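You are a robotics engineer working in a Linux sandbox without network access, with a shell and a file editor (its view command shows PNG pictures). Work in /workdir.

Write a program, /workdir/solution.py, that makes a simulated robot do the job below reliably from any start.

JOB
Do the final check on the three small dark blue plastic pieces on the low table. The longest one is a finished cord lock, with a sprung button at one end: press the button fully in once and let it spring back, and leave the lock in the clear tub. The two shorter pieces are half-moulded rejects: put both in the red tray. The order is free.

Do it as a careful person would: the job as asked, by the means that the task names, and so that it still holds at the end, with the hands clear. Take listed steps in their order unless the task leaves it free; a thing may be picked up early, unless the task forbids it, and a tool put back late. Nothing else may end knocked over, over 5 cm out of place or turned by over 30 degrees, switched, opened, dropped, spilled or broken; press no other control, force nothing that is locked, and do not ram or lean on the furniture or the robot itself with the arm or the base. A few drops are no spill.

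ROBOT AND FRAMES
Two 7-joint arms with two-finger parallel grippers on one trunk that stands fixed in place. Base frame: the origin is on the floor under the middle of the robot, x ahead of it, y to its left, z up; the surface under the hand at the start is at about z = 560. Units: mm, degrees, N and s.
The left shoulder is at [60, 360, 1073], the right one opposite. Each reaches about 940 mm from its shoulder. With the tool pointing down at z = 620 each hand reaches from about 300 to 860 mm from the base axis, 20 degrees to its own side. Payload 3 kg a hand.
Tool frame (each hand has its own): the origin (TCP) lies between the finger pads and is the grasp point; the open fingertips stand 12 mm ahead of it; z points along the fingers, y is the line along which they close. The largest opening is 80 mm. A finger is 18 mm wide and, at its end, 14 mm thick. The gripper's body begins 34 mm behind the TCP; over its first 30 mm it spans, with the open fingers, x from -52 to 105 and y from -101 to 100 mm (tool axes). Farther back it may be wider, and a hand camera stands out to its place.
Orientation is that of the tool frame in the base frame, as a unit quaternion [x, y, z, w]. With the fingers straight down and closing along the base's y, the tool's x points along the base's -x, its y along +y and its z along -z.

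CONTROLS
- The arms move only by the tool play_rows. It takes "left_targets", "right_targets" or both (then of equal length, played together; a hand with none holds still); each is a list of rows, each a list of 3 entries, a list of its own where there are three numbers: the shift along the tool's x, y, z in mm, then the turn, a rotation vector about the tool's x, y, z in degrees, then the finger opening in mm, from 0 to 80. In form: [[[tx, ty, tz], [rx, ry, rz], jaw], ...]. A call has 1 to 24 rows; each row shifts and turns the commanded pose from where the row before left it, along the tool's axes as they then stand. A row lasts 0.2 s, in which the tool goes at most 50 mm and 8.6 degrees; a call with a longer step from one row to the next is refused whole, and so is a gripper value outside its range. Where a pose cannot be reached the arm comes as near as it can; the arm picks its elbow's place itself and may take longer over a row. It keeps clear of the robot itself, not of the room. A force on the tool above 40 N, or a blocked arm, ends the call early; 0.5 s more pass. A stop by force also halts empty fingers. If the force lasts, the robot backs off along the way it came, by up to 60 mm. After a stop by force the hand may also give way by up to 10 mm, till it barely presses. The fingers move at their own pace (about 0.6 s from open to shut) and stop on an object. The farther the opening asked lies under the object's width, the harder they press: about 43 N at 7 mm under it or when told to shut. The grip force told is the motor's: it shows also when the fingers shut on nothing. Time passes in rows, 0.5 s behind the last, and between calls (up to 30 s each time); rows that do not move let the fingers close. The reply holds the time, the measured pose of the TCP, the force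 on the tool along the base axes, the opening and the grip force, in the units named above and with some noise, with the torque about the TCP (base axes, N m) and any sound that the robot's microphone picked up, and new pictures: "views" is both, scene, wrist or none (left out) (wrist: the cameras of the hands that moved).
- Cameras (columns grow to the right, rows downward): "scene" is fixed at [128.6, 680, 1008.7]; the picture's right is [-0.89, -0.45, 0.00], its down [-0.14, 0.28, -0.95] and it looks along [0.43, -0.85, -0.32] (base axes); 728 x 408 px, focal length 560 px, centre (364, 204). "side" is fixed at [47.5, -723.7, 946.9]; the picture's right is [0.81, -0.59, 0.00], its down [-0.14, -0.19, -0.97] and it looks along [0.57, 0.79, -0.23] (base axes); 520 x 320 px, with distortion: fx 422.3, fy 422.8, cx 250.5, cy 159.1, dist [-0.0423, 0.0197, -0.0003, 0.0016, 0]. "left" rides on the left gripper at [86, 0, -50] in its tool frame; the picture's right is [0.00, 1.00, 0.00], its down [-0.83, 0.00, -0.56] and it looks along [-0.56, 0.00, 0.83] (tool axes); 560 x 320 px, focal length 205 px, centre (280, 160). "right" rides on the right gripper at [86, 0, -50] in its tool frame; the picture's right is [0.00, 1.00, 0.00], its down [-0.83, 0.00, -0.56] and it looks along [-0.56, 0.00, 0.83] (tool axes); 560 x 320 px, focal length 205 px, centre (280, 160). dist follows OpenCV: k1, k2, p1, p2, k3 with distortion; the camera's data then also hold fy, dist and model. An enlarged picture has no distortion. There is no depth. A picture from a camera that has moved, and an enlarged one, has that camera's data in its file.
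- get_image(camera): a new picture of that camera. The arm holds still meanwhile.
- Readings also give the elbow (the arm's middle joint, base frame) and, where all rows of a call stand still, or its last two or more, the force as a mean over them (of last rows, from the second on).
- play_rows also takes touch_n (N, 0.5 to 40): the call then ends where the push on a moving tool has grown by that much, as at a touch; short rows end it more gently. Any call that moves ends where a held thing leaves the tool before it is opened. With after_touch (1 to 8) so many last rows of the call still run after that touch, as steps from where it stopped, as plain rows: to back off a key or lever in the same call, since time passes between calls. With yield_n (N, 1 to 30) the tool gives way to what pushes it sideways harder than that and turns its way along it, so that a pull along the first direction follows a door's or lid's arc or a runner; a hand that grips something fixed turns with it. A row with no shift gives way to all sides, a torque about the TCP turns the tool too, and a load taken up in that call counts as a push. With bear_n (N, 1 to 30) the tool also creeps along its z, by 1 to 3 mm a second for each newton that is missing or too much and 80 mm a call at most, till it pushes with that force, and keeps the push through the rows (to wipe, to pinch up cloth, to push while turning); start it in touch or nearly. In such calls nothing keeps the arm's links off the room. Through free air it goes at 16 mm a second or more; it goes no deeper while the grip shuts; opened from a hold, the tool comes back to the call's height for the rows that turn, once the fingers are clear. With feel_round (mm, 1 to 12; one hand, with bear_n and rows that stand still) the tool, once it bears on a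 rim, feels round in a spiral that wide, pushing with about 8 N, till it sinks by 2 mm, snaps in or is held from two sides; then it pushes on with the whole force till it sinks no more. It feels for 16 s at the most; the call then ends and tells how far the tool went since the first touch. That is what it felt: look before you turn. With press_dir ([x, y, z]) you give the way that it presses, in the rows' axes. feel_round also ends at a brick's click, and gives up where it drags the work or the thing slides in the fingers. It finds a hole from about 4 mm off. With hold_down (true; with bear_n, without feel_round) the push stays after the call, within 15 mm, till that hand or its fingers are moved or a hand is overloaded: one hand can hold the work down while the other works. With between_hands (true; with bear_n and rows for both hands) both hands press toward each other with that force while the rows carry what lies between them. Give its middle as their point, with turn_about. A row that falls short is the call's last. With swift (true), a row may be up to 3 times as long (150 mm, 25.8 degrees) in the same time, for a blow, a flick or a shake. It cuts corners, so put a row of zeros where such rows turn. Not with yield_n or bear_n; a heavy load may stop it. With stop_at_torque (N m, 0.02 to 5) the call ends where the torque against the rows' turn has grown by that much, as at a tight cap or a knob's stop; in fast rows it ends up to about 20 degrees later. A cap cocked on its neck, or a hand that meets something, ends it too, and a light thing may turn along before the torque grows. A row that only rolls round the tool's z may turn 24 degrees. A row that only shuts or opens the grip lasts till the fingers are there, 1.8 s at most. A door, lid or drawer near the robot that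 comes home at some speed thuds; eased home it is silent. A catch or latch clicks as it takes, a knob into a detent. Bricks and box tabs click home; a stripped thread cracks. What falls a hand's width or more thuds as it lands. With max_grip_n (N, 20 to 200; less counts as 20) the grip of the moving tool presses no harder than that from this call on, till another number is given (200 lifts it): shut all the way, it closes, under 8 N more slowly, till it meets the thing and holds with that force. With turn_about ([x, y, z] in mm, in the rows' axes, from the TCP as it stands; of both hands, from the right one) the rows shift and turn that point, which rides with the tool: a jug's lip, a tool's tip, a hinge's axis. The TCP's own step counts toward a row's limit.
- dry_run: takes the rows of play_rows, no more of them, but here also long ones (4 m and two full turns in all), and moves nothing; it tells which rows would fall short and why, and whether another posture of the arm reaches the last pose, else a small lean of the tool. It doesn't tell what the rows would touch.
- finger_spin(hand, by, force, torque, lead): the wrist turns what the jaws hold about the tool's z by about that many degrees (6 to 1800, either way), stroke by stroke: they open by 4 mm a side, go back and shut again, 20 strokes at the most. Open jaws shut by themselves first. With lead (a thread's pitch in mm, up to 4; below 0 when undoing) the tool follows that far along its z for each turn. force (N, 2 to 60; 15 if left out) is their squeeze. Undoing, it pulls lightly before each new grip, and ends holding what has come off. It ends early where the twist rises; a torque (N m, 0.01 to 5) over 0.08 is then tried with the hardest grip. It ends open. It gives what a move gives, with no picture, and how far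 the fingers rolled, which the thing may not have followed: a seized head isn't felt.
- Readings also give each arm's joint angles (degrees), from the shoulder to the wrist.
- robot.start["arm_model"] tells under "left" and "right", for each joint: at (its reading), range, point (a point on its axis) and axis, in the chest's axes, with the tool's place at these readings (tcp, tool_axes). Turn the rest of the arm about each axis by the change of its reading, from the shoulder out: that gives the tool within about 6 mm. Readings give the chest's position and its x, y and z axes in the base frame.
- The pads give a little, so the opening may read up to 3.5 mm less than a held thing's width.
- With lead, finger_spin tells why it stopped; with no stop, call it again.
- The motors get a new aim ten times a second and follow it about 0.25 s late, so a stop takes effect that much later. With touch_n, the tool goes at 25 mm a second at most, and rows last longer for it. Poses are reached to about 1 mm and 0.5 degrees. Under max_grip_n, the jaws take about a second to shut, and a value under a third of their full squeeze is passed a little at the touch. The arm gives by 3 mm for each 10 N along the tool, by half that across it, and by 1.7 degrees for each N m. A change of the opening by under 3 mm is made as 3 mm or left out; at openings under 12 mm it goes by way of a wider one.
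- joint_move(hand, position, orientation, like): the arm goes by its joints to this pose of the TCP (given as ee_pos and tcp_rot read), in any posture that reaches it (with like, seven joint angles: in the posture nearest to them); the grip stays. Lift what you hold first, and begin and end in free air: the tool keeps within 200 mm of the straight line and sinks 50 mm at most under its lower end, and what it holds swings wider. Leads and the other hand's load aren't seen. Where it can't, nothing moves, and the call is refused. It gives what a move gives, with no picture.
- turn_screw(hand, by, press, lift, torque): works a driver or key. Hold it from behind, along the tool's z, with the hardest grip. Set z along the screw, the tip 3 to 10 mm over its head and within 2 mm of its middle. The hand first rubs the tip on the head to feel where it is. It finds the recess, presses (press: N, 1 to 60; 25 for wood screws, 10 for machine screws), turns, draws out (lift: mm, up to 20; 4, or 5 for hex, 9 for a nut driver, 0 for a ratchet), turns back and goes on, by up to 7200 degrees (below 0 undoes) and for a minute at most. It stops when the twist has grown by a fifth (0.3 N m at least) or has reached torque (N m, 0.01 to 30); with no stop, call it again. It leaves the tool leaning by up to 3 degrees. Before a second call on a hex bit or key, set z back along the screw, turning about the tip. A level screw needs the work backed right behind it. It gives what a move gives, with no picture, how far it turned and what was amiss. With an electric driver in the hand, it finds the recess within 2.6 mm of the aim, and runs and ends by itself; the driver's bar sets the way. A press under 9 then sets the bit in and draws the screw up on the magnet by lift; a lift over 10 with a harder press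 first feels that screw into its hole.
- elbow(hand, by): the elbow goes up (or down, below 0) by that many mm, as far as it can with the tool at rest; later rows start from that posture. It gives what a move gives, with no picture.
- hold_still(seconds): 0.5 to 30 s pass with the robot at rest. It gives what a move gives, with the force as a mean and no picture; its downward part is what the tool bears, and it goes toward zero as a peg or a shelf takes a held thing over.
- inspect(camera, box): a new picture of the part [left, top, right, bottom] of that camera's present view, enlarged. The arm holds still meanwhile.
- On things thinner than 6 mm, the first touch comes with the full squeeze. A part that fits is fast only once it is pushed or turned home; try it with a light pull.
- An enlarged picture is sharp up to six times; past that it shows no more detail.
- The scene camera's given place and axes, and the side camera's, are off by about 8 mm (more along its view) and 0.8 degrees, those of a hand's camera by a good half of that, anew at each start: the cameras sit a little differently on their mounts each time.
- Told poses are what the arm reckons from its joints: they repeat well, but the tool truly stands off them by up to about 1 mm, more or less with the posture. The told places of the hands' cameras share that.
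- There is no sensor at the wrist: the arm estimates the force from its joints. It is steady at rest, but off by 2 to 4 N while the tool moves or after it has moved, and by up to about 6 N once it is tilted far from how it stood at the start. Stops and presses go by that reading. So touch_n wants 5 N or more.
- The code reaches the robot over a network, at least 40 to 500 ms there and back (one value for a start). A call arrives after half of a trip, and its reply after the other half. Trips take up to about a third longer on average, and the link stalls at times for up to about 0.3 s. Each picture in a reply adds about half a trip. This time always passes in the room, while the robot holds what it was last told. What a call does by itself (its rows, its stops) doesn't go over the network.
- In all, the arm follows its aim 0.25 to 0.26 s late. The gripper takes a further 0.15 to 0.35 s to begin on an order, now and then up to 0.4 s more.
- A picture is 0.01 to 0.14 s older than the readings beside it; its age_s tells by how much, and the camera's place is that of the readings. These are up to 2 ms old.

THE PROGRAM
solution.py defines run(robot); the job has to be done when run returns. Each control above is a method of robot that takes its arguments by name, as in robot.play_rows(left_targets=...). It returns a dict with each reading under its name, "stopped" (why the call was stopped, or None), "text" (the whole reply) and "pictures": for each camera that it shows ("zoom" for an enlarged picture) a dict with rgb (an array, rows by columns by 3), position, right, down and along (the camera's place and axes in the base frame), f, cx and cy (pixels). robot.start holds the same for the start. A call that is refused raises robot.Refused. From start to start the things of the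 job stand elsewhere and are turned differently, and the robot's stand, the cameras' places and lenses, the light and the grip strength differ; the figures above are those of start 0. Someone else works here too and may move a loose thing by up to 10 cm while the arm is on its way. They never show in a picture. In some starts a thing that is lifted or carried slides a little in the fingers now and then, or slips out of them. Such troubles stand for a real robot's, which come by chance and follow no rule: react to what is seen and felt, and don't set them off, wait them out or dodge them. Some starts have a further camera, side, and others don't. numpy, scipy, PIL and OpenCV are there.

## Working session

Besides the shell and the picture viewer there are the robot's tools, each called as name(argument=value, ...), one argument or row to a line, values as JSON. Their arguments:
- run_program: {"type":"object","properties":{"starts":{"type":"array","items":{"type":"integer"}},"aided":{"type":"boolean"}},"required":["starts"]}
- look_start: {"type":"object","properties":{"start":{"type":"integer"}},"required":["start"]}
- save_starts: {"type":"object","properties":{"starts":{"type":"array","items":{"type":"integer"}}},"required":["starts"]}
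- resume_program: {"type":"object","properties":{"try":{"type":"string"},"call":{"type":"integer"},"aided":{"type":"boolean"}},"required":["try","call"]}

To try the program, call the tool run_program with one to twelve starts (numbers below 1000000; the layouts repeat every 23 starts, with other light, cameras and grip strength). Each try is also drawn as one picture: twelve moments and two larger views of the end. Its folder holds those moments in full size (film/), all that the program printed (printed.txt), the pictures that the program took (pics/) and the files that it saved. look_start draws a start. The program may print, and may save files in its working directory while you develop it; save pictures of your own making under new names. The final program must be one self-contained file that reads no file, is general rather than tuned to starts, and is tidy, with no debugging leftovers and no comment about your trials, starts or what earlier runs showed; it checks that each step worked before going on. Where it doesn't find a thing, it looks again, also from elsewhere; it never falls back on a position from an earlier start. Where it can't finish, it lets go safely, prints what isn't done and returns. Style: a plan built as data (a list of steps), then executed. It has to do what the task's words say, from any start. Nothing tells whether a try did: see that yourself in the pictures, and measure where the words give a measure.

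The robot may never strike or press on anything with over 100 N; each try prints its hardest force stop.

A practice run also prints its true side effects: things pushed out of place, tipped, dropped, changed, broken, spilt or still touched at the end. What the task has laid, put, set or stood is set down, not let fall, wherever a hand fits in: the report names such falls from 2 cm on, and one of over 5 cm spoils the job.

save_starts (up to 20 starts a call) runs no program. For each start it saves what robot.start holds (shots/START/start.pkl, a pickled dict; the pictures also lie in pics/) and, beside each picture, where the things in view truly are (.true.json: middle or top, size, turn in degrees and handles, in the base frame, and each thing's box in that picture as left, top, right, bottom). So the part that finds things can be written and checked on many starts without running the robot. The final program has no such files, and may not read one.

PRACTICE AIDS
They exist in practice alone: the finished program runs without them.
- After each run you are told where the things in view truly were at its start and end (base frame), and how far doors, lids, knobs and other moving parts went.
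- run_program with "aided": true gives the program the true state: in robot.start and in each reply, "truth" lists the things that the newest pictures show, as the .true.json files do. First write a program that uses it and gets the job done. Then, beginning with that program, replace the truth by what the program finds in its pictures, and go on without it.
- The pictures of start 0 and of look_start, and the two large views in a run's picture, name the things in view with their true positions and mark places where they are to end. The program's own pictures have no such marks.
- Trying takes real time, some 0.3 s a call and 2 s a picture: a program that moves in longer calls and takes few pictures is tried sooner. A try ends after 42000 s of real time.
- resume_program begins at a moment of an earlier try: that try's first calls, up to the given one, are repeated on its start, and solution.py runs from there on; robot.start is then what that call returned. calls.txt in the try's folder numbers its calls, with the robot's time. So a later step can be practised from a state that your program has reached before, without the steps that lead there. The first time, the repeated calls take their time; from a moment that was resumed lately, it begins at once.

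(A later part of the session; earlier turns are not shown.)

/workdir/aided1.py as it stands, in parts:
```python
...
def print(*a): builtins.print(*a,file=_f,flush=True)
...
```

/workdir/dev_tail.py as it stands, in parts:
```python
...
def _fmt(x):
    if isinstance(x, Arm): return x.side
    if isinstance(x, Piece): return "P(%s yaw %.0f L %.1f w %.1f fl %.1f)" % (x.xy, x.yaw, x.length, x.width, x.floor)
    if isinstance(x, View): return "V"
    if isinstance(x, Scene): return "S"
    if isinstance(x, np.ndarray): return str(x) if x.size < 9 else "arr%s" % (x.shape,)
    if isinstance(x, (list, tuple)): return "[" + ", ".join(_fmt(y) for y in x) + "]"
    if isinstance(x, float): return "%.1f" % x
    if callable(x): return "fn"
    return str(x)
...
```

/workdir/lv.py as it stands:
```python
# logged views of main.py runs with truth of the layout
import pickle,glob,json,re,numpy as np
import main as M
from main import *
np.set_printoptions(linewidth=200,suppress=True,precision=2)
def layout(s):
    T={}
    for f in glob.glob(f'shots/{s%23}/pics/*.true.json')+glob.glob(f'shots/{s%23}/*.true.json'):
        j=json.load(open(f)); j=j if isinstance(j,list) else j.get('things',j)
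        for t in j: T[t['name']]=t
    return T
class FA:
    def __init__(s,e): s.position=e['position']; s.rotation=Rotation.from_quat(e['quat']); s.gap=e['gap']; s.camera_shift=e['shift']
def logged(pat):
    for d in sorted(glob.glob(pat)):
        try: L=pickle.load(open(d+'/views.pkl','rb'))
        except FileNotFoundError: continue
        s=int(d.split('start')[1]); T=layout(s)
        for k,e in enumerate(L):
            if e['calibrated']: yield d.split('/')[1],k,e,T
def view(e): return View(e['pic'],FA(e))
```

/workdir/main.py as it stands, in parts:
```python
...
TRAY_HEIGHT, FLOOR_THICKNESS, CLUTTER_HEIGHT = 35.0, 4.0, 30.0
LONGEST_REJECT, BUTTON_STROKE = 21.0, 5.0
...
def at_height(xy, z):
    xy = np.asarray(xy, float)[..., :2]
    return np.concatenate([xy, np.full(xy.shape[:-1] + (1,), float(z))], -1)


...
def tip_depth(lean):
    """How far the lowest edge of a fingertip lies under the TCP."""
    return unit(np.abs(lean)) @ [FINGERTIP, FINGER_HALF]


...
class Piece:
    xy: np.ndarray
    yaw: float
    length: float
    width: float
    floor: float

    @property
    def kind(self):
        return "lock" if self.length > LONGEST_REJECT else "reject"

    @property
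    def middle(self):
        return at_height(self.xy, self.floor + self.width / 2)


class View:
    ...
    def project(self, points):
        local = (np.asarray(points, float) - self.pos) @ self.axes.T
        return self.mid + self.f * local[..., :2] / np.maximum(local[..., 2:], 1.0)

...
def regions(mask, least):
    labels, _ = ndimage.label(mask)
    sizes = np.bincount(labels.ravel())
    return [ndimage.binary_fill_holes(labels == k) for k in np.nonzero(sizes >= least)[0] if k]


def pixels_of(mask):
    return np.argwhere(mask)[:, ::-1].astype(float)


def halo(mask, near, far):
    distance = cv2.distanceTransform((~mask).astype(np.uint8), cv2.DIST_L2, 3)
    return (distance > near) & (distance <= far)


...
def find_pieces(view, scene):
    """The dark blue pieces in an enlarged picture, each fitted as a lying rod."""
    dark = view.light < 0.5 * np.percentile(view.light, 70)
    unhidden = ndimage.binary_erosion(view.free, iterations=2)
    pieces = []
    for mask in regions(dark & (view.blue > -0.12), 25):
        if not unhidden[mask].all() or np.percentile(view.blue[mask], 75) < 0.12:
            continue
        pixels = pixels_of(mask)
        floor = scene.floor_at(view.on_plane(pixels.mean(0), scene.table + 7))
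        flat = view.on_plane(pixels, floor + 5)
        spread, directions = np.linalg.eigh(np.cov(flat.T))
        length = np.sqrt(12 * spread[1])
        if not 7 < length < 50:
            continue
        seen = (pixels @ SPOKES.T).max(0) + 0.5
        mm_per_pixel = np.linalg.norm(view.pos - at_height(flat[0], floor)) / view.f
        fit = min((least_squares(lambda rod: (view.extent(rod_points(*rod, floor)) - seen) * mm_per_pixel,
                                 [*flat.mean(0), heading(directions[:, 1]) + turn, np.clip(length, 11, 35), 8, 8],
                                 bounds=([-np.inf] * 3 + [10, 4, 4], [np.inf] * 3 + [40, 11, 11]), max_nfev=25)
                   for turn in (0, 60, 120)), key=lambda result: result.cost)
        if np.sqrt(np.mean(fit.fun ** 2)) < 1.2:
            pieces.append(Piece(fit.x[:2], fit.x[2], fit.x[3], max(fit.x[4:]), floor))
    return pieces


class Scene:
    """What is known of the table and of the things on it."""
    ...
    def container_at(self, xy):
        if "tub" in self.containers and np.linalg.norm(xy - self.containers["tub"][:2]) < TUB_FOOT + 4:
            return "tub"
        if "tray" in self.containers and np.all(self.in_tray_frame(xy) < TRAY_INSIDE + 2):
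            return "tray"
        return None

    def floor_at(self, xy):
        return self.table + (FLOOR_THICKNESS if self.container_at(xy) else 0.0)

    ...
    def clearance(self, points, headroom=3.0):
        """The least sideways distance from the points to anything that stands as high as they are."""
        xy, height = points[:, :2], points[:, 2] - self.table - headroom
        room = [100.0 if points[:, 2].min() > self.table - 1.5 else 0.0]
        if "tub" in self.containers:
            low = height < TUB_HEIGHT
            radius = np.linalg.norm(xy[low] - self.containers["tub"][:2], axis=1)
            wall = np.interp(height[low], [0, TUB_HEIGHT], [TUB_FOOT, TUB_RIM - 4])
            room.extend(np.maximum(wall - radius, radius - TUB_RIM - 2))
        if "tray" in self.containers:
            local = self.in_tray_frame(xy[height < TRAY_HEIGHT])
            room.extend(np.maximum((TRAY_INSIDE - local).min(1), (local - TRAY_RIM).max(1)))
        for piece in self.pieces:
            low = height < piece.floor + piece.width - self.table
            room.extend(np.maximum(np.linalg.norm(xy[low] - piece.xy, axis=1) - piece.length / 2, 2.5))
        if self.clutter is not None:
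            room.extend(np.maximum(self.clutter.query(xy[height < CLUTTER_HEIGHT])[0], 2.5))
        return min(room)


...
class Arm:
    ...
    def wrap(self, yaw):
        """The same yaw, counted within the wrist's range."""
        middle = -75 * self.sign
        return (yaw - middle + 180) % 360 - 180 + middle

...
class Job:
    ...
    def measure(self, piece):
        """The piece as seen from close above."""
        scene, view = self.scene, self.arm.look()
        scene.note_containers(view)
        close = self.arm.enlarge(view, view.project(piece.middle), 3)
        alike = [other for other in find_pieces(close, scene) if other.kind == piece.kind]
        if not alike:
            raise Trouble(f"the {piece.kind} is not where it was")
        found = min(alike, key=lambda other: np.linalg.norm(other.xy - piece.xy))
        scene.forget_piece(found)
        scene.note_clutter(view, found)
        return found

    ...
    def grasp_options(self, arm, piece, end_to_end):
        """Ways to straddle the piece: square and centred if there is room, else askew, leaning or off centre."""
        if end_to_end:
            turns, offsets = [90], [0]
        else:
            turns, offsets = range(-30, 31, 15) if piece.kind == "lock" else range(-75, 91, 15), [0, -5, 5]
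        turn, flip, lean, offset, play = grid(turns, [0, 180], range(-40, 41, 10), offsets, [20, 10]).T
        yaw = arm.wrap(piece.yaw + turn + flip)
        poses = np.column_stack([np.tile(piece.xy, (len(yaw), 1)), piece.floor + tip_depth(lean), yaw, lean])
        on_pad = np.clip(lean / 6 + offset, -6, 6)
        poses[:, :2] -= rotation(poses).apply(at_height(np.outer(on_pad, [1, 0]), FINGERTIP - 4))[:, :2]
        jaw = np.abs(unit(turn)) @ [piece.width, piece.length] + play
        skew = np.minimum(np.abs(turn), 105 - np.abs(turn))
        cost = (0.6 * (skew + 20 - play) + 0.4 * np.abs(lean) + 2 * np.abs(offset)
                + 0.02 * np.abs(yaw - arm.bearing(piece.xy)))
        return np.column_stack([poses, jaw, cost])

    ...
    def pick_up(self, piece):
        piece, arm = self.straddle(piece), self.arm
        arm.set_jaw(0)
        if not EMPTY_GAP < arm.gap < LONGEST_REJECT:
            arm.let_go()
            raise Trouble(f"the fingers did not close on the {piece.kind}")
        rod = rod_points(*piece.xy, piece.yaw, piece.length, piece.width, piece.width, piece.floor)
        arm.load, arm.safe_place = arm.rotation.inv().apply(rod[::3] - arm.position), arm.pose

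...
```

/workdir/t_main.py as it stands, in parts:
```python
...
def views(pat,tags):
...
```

View /workdir/v/a.png

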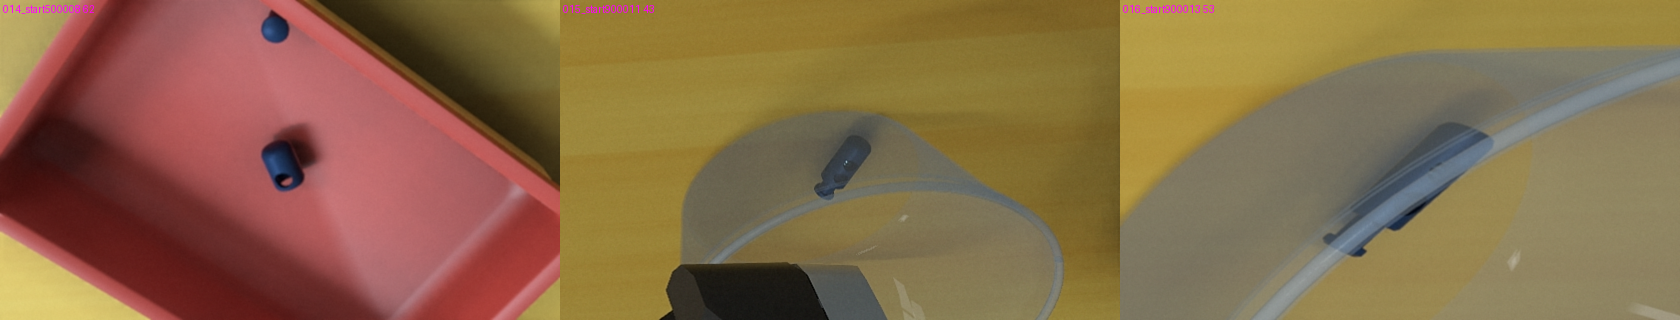

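```bash
cd /workdir && python - <<'E'
s=open('main.py').read()
def rep(a,b):
    global s
    assert s.count(a)==1,(s.count(a),a)
    s=s.replace(a,b)
rep('''    width: float
    floor: float

    @property
    def kind(self):
        return "lock" if self.length > LONGEST_REJECT else "reject"

    @property
    def middle(self):
        return at_height(self.xy, self.floor + self.width / 2)
''','''    width: float

    @property
    def kind(self):
        return "lock" if self.length > LONGEST_REJECT else "reject"
''')
rep('''    for mask in regions(dark & (view.blue > -0.12), 25):
        if not unhidden[mask].all() or np.percentile(view.blue[mask], 75) < 0.12:
            continue
        pixels = pixels_of(mask)
''','''    for mask in regions(dark & (view.blue > -0.12), 25):
        tint = np.percentile(view.blue[mask], 75)
        if not unhidden[mask].all() or tint < 0.12:
            continue
        ground = np.median(view.blue[halo(mask, 3, 12)])
        without_shadow = regions(mask & (view.blue > ground + 0.38 * (tint - ground)), 15)
        if not without_shadow:
            continue
        pixels = pixels_of(max(without_shadow, key=np.sum))
''')
rep("if not 7 < length < 50:","if not 4.5 < length < 50:")
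rep("max(fit.x[4:]), floor))","max(fit.x[4:])))")
rep("            low = height < piece.floor + piece.width - self.table\n","            low = height < FLOOR_THICKNESS + piece.width\n")
rep("view.project(piece.middle), 3)","view.project(at_height(piece.xy, scene.table + 5)), 3)")
rep('''        yaw = arm.wrap(piece.yaw + turn + flip)
        poses = np.column_stack([np.tile(piece.xy, (len(yaw), 1)), piece.floor + tip_depth(lean), yaw, lean])
''','''        yaw, z = arm.wrap(piece.yaw + turn + flip), self.scene.floor_at(piece.xy) + tip_depth(lean)
        poses = np.column_stack([np.tile(piece.xy, (len(yaw), 1)), z, yaw, lean])
''')
rep("piece.width, piece.width, piece.floor)","piece.width, piece.width, self.scene.floor_at(piece.xy))")
open('main.py','w').write(s)
E
grep -n "\.floor\b\|\.middle" main.py; awk 'length>120{print FNR": "length}' main.py
sed -i 's/ fl %.1f)" % (x.xy, x.yaw, x.length, x.width, x.floor)/)" % (x.xy, x.yaw, x.length, x.width)/' dev_tail.py
cat > t_mask3.py <<'E'
import pickle,glob,numpy as np,cv2
import main as M, main_v4 as O
from lv import *
from multiprocessing import Pool
def one(d):
    cv2.setNumThreads(1); res=[]
    for name,k,e,T in logged(d):
        if e['pic']['f']<500: continue
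        sc=Scene(); sc.table=560.4
        t,r=T['empty clear tub'],T['red parts tray']
        sc.containers={'tub':np.array([*t['centre'][:2],0.]),'tray':np.array([*r['centre'][:2],r['yaw']])}
        v=view(e)
        res.append((name,k,[[(*p.xy,p.length,p.width,sc.container_at(p.xy)) for p in m.find_pieces(v,sc)] for m in (O,M)]))
    return res
if __name__=='__main__':
    ds=[d for d in sorted(glob.glob('runs/0*')) if glob.glob(d+'/views.pkl') and int(d[5:8])>=6]
    with Pool(2) as p: R=sum(p.map(one,ds,1),[])
    print(len(R),[sum(len(r[2][i]) for r in R) for i in (0,1)])
    for n,k,(a,b) in R:
        if len(a)!=len(b): print(n,k,*[[(*np.round(p[:4]).tolist(),p[4]) for p in x] for x in (a,b)])
    for i in (0,1):
        print(np.percentile([p[2] for r in R for p in r[2][i] if p[2]>21 and p[4] is None],[0,5,50,95,100]))
E
OMP_NUM_THREADS=1 OPENBLAS_NUM_THREADS=1 python t_mask3.py
```

```text
1420 [1056, 1061]
014_start500008 48 [] [(667.0, -137.0, 10.0, 5.0, 'tray')]
014_start500008 51 [] [(667.0, -137.0, 10.0, 5.0, 'tray')]
018_start3016 25 [] [(699.0, 93.0, 31.0, 9.0, 'tub')]
018_start3016 59 [] [(699.0, 93.0, 31.0, 9.0, 'tub')]
018_start3016 67 [] [(698.0, 91.0, 31.0, 9.0, 'tub')]
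[30.22 30.67 31.12 31.54 32.04]
[30.18 30.65 31.09 31.51 32.06]
```

```bash
cd /workdir && cp main.py main_v5.py && cp main.py solution.py && md5sum solution.py && python -c "print([s%23 for s in range(4014,4026)])"
```

```text
a93065f7670f50c297b646139937776d  solution.py
[12, 13, 14, 15, 16, 17, 18, 19, 20, 21, 22, 0]
```

run_program(
  starts=[4014,4015,4016,4017,4018,4019,4020,4021,4022,4023,4024,4025],
)

```text
start 4014: the program ran to its end; ended at 175 s after 137 calls; force stops 0; side effects: none; picture: runs/019_start4014/film.png
truly, at the start (base frame, mm): finished cord lock middle [497.0, 68.0, 565.0], turned 96.0 degrees; cord lock button middle [508.0, 69.0, 565.0], slid to -0.0 (shut 0.0, open 5.0); empty clear tub middle [703.0, 224.0, 591.0], turned -61.0 degrees; half-moulded barrel middle [469.0, 145.0, 565.0], turned 96.0 degrees; red parts tray middle [675.0, -106.0, 577.0], turned -87.0 degrees; half-moulded plunger middle [485.0, -14.0, 563.0], turned 96.0 degrees; parcel scale middle [608.0, 461.0, 575.0], turned 96.0 degrees; wing nut middle [597.0, 78.0, 570.0], turned 96.0 degrees
truly, at the end (base frame, mm): finished cord lock middle [677.0, 232.0, 569.0], turned 78.0 degrees; cord lock button middle [688.0, 229.0, 569.0], slid to -0.0 (shut 0.0, open 5.0); empty clear tub middle [703.0, 224.0, 591.0], turned -61.0 degrees; half-moulded barrel middle [676.0, -78.0, 569.0], turned 22.0 degrees; red parts tray middle [675.0, -106.0, 577.0], turned -87.0 degrees; half-moulded plunger middle [676.0, -108.0, 568.0], turned 114.0 degrees; parcel scale middle [608.0, 461.0, 575.0], turned 96.0 degrees
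truly, parts that move: cord lock button slides from 0 (shut) to 5 (open) mm: -0 at the start, -0 to 5 on the way, -0 at the end
The job is done.

start 4015: the program ran to its end; ended at 134 s after 121 calls; force stops 0; side effects: none; picture: runs/019_start4015/film.png
truly, at the start (base frame, mm): finished cord lock middle [504.0, 12.0, 565.0], turned 88.0 degrees; cord lock button middle [516.0, 12.0, 565.0], slid to -0.0 (shut 0.0, open 5.0); empty clear tub middle [704.0, 46.0, 591.0], turned 176.0 degrees; half-moulded barrel middle [487.0, 92.0, 565.0], turned 88.0 degrees; red parts tray middle [785.0, -141.0, 577.0], turned 2.0 degrees; half-moulded plunger middle [482.0, -68.0, 563.0], turned 88.0 degrees; parcel scale middle [665.0, 387.0, 575.0], turned 88.0 degrees; wing nut middle [604.0, 9.0, 570.0], turned 88.0 degrees
truly, at the end (base frame, mm): finished cord lock middle [673.0, 38.0, 569.0], turned 102.0 degrees; cord lock button middle [684.0, 40.0, 569.0], slid to -0.0 (shut 0.0, open 5.0); empty clear tub middle [704.0, 46.0, 591.0], turned 176.0 degrees; half-moulded barrel middle [805.0, -143.0, 571.0], turned 85.0 degrees; red parts tray middle [785.0, -141.0, 577.0], turned 2.0 degrees; half-moulded plunger middle [757.0, -145.0, 568.0], turned 110.0 degrees; parcel scale middle [665.0, 387.0, 575.0], turned 88.0 degrees
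truly, parts that move: cord lock button slides from 0 (shut) to 5 (open) mm: -0 at the start, -0 to 5 on the way, -0 at the end; parcel scale tare button slides from 0 (shut) to 2 (open) mm: -0 at the start, -0 to -0 on the way, -0 at the end
The job is done.

start 4016: the program ran to its end; ended at 190 s after 145 calls; force stops 0; side effects: none; picture: runs/019_start4016/film.png
truly, at the start (base frame, mm): finished cord lock middle [495.0, 94.0, 565.0], turned 97.0 degrees; cord lock button middle [506.0, 96.0, 565.0], slid to -0.0 (shut 0.0, open 5.0); empty clear tub middle [719.0, 189.0, 591.0], turned 21.0 degrees; half-moulded barrel middle [465.0, 171.0, 565.0], turned 97.0 degrees; red parts tray middle [749.0, -120.0, 577.0], turned 68.0 degrees; half-moulded plunger middle [484.0, 13.0, 563.0], turned 97.0 degrees; parcel scale middle [598.0, 489.0, 575.0], turned 97.0 degrees; wing nut middle [594.0, 106.0, 570.0], turned 97.0 degrees; parcel scale tare button middle [729.0, 593.0, 591.0], slid to -0.0 (shut 0.0, open 2.0)
truly, at the end (base frame, mm): finished cord lock middle [689.0, 164.0, 569.0], turned -143.0 degrees; cord lock button middle [696.0, 155.0, 569.0], slid to -0.0 (shut 0.0, open 5.0); empty clear tub middle [719.0, 189.0, 591.0], turned 21.0 degrees; half-moulded barrel middle [733.0, -159.0, 569.0], turned 154.0 degrees; red parts tray middle [749.0, -120.0, 577.0], turned 68.0 degrees; half-moulded plunger middle [746.0, -116.0, 567.0], turned 25.0 degrees; parcel scale middle [598.0, 489.0, 575.0], turned 97.0 degrees; cord lock barrel middle [547.0, -853.0, 725.0], turned 132.0 degrees; cord lock barrel middle [580.0, -841.0, 725.0], turned 10.0 degrees
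truly, parts that move: cord lock button slides from 0 (shut) to 5 (open) mm: -0 at the start, -0 to 5 on the way, -0 at the end; parcel scale tare button slides from 0 (shut) to 2 (open) mm: -0 at the start, -0 to -0 on the way, -0 at the end
The job is done.

start 4017: the program ran to its end; ended at 178 s after 128 calls; force stops 0; side effects: none; picture: runs/019_start4017/film.png
truly, at the start (base frame, mm): finished cord lock middle [510.0, -5.0, 565.0], turned 84.0 degrees; cord lock button middle [521.0, -6.0, 565.0], slid to -0.0 (shut 0.0, open 5.0); empty clear tub middle [678.0, 122.0, 591.0], turned -89.0 degrees; half-moulded barrel middle [499.0, 77.0, 565.0], turned 84.0 degrees; red parts tray middle [553.0, -209.0, 577.0], turned 151.0 degrees; half-moulded plunger middle [481.0, -83.0, 563.0], turned 84.0 degrees; wing nut middle [609.0, -16.0, 570.0], turned 84.0 degrees; parcel scale middle [700.0, 357.0, 575.0], turned 84.0 degrees
truly, at the end (base frame, mm): finished cord lock middle [651.0, 130.0, 569.0], turned 69.0 degrees; cord lock button middle [661.0, 126.0, 569.0], slid to -0.0 (shut 0.0, open 5.0); empty clear tub middle [678.0, 122.0, 591.0], turned -89.0 degrees; half-moulded barrel middle [569.0, -224.0, 569.0], turned 87.0 degrees; red parts tray middle [553.0, -209.0, 577.0], turned 151.0 degrees
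truly, parts that move: cord lock button slides from 0 (shut) to 5 (open) mm: -0 at the start, -0 to 5 on the way, -0 at the end; parcel scale tare button slides from 0 (shut) to 2 (open) mm: -0 at the start, -0 to -0 on the way, -0 at the end
The job is done.

start 4018: the program ran to its end; ended at 193 s after 133 calls; force stops 0; side effects: none; picture: runs/019_start4018/film.png
truly, at the start (base frame, mm): finished cord lock middle [518.0, -21.0, 565.0], turned 84.0 degrees; cord lock button middle [529.0, -23.0, 565.0], slid to -0.0 (shut 0.0, open 5.0); empty clear tub middle [678.0, 89.0, 591.0], turned -113.0 degrees; half-moulded barrel middle [507.0, 60.0, 565.0], turned 84.0 degrees; red parts tray middle [386.0, -218.0, 577.0], turned -88.0 degrees; half-moulded plunger middle [489.0, -99.0, 563.0], turned 84.0 degrees; parcel scale middle [710.0, 339.0, 575.0], turned 84.0 degrees; wing nut middle [618.0, -33.0, 570.0], turned 84.0 degrees; parcel scale tare button middle [861.0, 410.0, 591.0], slid to -0.0 (shut 0.0, open 2.0)
truly, at the end (base frame, mm): finished cord lock middle [662.0, 64.0, 569.0], turned 146.0 degrees; cord lock button middle [668.0, 73.0, 569.0], slid to -0.0 (shut 0.0, open 5.0); empty clear tub middle [678.0, 89.0, 591.0], turned -113.0 degrees; half-moulded barrel middle [387.0, -254.0, 569.0], turned 10.0 degrees; red parts tray middle [386.0, -218.0, 577.0], turned -88.0 degrees; half-moulded plunger middle [385.0, -216.0, 568.0], turned 30.0 degrees
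truly, parts that move: cord lock button slides from 0 (shut) to 5 (open) mm: -0 at the start, -0 to 5 on the way, -0 at the end; parcel scale tare button slides from 0 (shut) to 2 (open) mm: -0 at the start, -0 to -0 on the way, -0 at the end
The job is done.

start 4019: the program ran to its end; ended at 198 s after 131 calls; force stops 0; side effects: none; picture: runs/019_start4019/film.png
truly, at the start (base frame, mm): finished cord lock middle [492.0, 32.0, 565.0], turned 91.0 degrees; cord lock button middle [504.0, 32.0, 565.0], slid to -0.0 (shut 0.0, open 5.0); empty clear tub middle [593.0, 143.0, 591.0], turned -176.0 degrees; half-moulded barrel middle [471.0, 111.0, 565.0], turned 91.0 degrees; red parts tray middle [785.0, -145.0, 577.0], turned -34.0 degrees; half-moulded plunger middle [473.0, -49.0, 563.0], turned 91.0 degrees; parcel scale middle [638.0, 413.0, 575.0], turned 91.0 degrees; parcel scale tare button middle [779.0, 502.0, 591.0], slid to -0.0 (shut 0.0, open 2.0); wing nut middle [592.0, 33.0, 570.0], turned 91.0 degrees
truly, at the end (base frame, mm): finished cord lock middle [576.0, 159.0, 569.0], turned 44.0 degrees; cord lock button middle [584.0, 150.0, 569.0], slid to -0.0 (shut 0.0, open 5.0); empty clear tub middle [593.0, 143.0, 591.0], turned -176.0 degrees; half-moulded barrel middle [752.0, -120.0, 569.0], turned 62.0 degrees; red parts tray middle [785.0, -145.0, 577.0], turned -34.0 degrees; parcel scale middle [638.0, 413.0, 575.0], turned 91.0 degrees
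truly, parts that move: cord lock button slides from 0 (shut) to 5 (open) mm: -0 at the start, -0 to 5 on the way, -0 at the end; parcel scale tare button slides from 0 (shut) to 2 (open) mm: -0 at the start, -0 to -0 on the way, -0 at the end
The job is done.

start 4020: the program ran to its end; ended at 143 s after 124 calls; force stops 0; side effects: none; picture: runs/019_start4020/film.png
truly, at the start (base frame, mm): finished cord lock middle [490.0, -17.0, 565.0], turned 91.0 degrees; cord lock button middle [501.0, -17.0, 565.0], slid to -0.0 (shut 0.0, open 5.0); empty clear tub middle [690.0, 59.0, 591.0], turned -97.0 degrees; half-moulded barrel middle [469.0, 63.0, 565.0], turned 91.0 degrees; red parts tray middle [719.0, -196.0, 577.0], turned -177.0 degrees; half-moulded plunger middle [471.0, -97.0, 563.0], turned 91.0 degrees; wing nut middle [590.0, -16.0, 570.0], turned 91.0 degrees; parcel scale middle [635.0, 365.0, 575.0], turned 91.0 degrees; parcel scale tare button middle [776.0, 454.0, 591.0], slid to -0.0 (shut 0.0, open 2.0)
truly, at the end (base frame, mm): finished cord lock middle [669.0, 40.0, 569.0], turned 124.0 degrees; cord lock button middle [679.0, 46.0, 569.0], slid to -0.0 (shut 0.0, open 5.0); empty clear tub middle [690.0, 59.0, 591.0], turned -97.0 degrees; half-moulded barrel middle [752.0, -195.0, 569.0], turned 104.0 degrees; red parts tray middle [719.0, -196.0, 577.0], turned -177.0 degrees; parcel scale middle [635.0, 365.0, 575.0], turned 91.0 degrees
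truly, parts that move: cord lock button slides from 0 (shut) to 5 (open) mm: -0 at the start, -0 to 5 on the way, -0 at the end; parcel scale tare button slides from 0 (shut) to 2 (open) mm: -0 at the start, -0 to -0 on the way, -0 at the end
The job is done.

start 4021: the program ran to its end; ended at 149 s after 136 calls; force stops 0; side effects: none; picture: runs/019_start4021/film.png
truly, at the start (base frame, mm): finished cord lock middle [446.0, 90.0, 565.0], turned 95.0 degrees; cord lock button middle [457.0, 91.0, 565.0], slid to -0.0 (shut 0.0, open 5.0); empty clear tub middle [653.0, 172.0, 591.0], turned -90.0 degrees; half-moulded barrel middle [419.0, 168.0, 565.0], turned 95.0 degrees; red parts tray middle [396.0, -131.0, 577.0], turned -29.0 degrees; parcel scale middle [560.0, 482.0, 575.0], turned 95.0 degrees; parcel scale tare button middle [693.0, 582.0, 591.0], slid to -0.0 (shut 0.0, open 2.0); wing nut middle [546.0, 99.0, 570.0], turned 95.0 degrees
truly, at the end (base frame, mm): finished cord lock middle [629.0, 179.0, 569.0], turned 72.0 degrees; cord lock button middle [639.0, 176.0, 569.0], slid to -0.0 (shut 0.0, open 5.0); empty clear tub middle [653.0, 172.0, 591.0], turned -90.0 degrees; half-moulded barrel middle [397.0, -132.0, 569.0], turned 34.0 degrees; red parts tray middle [396.0, -131.0, 577.0], turned -29.0 degrees; parcel scale middle [560.0, 482.0, 575.0], turned 95.0 degrees; cord lock barrel middle [507.0, -847.0, 725.0], turned 8.0 degrees; cord lock barrel middle [473.0, -858.0, 725.0], turned 130.0 degrees; parcel scale tare button middle [693.0, 582.0, 591.0], slid to -0.0 (shut 0.0, open 2.0)
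truly, parts that move: cord lock button slides from 0 (shut) to 5 (open) mm: -0 at the start, -0 to 5 on the way, -0 at the end; parcel scale tare button slides from 0 (shut) to 2 (open) mm: -0 at the start, -0 to -0 on the way, -0 at the end
The job is done.

start 4022: the program ran to its end; ended at 165 s after 129 calls; force stops 0; side effects: none; picture: runs/019_start4022/film.png
truly, at the start (base frame, mm): finished cord lock middle [498.0, -34.0, 565.0], turned 92.0 degrees; empty clear tub middle [602.0, 105.0, 591.0], turned 175.0 degrees; half-moulded barrel middle [476.0, 45.0, 565.0], turned 92.0 degrees; red parts tray middle [803.0, -208.0, 577.0], turned -22.0 degrees; half-moulded plunger middle [480.0, -115.0, 563.0], turned 92.0 degrees; wing nut middle [598.0, -32.0, 570.0], turned 92.0 degrees; parcel scale middle [637.0, 350.0, 575.0], turned 92.0 degrees
truly, at the end (base frame, mm): finished cord lock middle [583.0, 88.0, 569.0], turned 130.0 degrees; cord lock button middle [592.0, 95.0, 569.0], slid to -0.0 (shut 0.0, open 5.0); empty clear tub middle [602.0, 105.0, 591.0], turned 175.0 degrees; half-moulded barrel middle [813.0, -212.0, 569.0], turned 148.0 degrees; red parts tray middle [803.0, -208.0, 577.0], turned -22.0 degrees; parcel scale middle [637.0, 350.0, 575.0], turned 92.0 degrees
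truly, parts that move: cord lock button slides from 0 (shut) to 5 (open) mm: -0 at the start, -0 to 5 on the way, -0 at the end; parcel scale tare button slides from 0 (shut) to 2 (open) mm: -0 at the start, -0 to -0 on the way, -0 at the end
The job is done.

start 4023: the program ran to its end; ended at 168 s after 134 calls; force stops 0; side effects: none; picture: runs/019_start4023/film.png
truly, at the start (base frame, mm): finished cord lock middle [461.0, 60.0, 565.0], turned 95.0 degrees; cord lock button middle [473.0, 61.0, 565.0], slid to -0.0 (shut 0.0, open 5.0); empty clear tub middle [715.0, 189.0, 591.0], turned 115.0 degrees; half-moulded barrel middle [434.0, 138.0, 565.0], turned 95.0 degrees; red parts tray middle [816.0, -58.0, 577.0], turned -21.0 degrees; parcel scale middle [576.0, 452.0, 575.0], turned 95.0 degrees; parcel scale tare button middle [709.0, 552.0, 591.0], slid to -0.0 (shut 0.0, open 2.0); wing nut middle [561.0, 69.0, 570.0], turned 95.0 degrees
truly, at the end (base frame, mm): finished cord lock middle [686.0, 197.0, 569.0], turned 75.0 degrees; cord lock button middle [697.0, 194.0, 569.0], slid to -0.0 (shut 0.0, open 5.0); empty clear tub middle [715.0, 189.0, 591.0], turned 115.0 degrees; half-moulded barrel middle [792.0, -45.0, 569.0], turned 156.0 degrees; red parts tray middle [816.0, -58.0, 577.0], turned -21.0 degrees; half-moulded plunger middle [777.0, -71.0, 568.0], turned 154.0 degrees; parcel scale middle [576.0, 452.0, 575.0], turned 95.0 degrees; parcel scale tare button middle [709.0, 552.0, 591.0], slid to -0.0 (shut 0.0, open 2.0); cord lock barrel middle [521.0, -877.0, 725.0], turned 8.0 degrees
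truly, parts that move: cord lock button slides from 0 (shut) to 5 (open) mm: -0 at the start, -0 to 5 on the way, -0 at the end; parcel scale tare button slides from 0 (shut) to 2 (open) mm: -0 at the start, -0 to -0 on the way, -0 at the end
The job is done.

start 4024: the program ran to its end; ended at 182 s after 125 calls; force stops 0; side effects: none; picture: runs/019_start4024/film.png
truly, at the start (base frame, mm): finished cord lock middle [465.0, 0.0, 565.0], turned 86.0 degrees; empty clear tub middle [730.0, 59.0, 591.0], turned -3.0 degrees; half-moulded barrel middle [450.0, 81.0, 565.0], turned 86.0 degrees; red parts tray middle [712.0, -132.0, 577.0], turned 88.0 degrees; half-moulded plunger middle [440.0, -78.0, 563.0], turned 86.0 degrees; parcel scale middle [638.0, 370.0, 575.0], turned 86.0 degrees; wing nut middle [565.0, -6.0, 570.0], turned 86.0 degrees
truly, at the end (base frame, mm): finished cord lock middle [706.0, 74.0, 569.0], turned 45.0 degrees; cord lock button middle [714.0, 66.0, 569.0], slid to -0.0 (shut 0.0, open 5.0); empty clear tub middle [730.0, 59.0, 591.0], turned -3.0 degrees; half-moulded barrel middle [711.0, -95.0, 569.0], turned -161.0 degrees; red parts tray middle [712.0, -132.0, 577.0], turned 88.0 degrees; parcel scale middle [638.0, 370.0, 575.0], turned 86.0 degrees
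truly, parts that move: cord lock button slides from 0 (shut) to 5 (open) mm: -0 at the start, -0 to 5 on the way, -0 at the end; parcel scale tare button slides from 0 (shut) to 2 (open) mm: -0 at the start, -0 to -0 on the way, -0 at the end
The job is done.

start 4025: the program ran to its end; ended at 174 s after 134 calls; force stops 0; side effects: none; picture: runs/019_start4025/film.png
truly, at the start (base frame, mm): finished cord lock middle [493.0, -19.0, 565.0], turned 92.0 degrees; cord lock button middle [504.0, -19.0, 565.0], slid to -0.0 (shut 0.0, open 5.0); empty clear tub middle [766.0, 78.0, 591.0], turned -69.0 degrees; half-moulded barrel middle [471.0, 60.0, 565.0], turned 92.0 degrees; red parts tray middle [815.0, -165.0, 577.0], turned 63.0 degrees; half-moulded plunger middle [475.0, -100.0, 563.0], turned 92.0 degrees; parcel scale middle [632.0, 365.0, 575.0], turned 92.0 degrees; wing nut middle [593.0, -16.0, 570.0], turned 92.0 degrees; parcel scale tare button middle [771.0, 456.0, 591.0], slid to -0.0 (shut 0.0, open 2.0)
truly, at the end (base frame, mm): finished cord lock middle [738.0, 80.0, 569.0], turned 88.0 degrees; cord lock button middle [749.0, 79.0, 569.0], slid to -0.0 (shut 0.0, open 5.0); empty clear tub middle [766.0, 78.0, 591.0], turned -69.0 degrees; half-moulded barrel middle [800.0, -204.0, 569.0], turned 149.0 degrees; red parts tray middle [815.0, -165.0, 577.0], turned 63.0 degrees; half-moulded plunger middle [798.0, -171.0, 568.0], turned 37.0 degrees; parcel scale middle [632.0, 365.0, 575.0], turned 92.0 degrees
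truly, parts that move: cord lock button slides from 0 (shut) to 5 (open) mm: -0 at the start, -0 to 5 on the way, -0 at the end; parcel scale tare button slides from 0 (shut) to 2 (open) mm: -0 at the start, -0 to -0 on the way, -0 at the end
The job is done.
```

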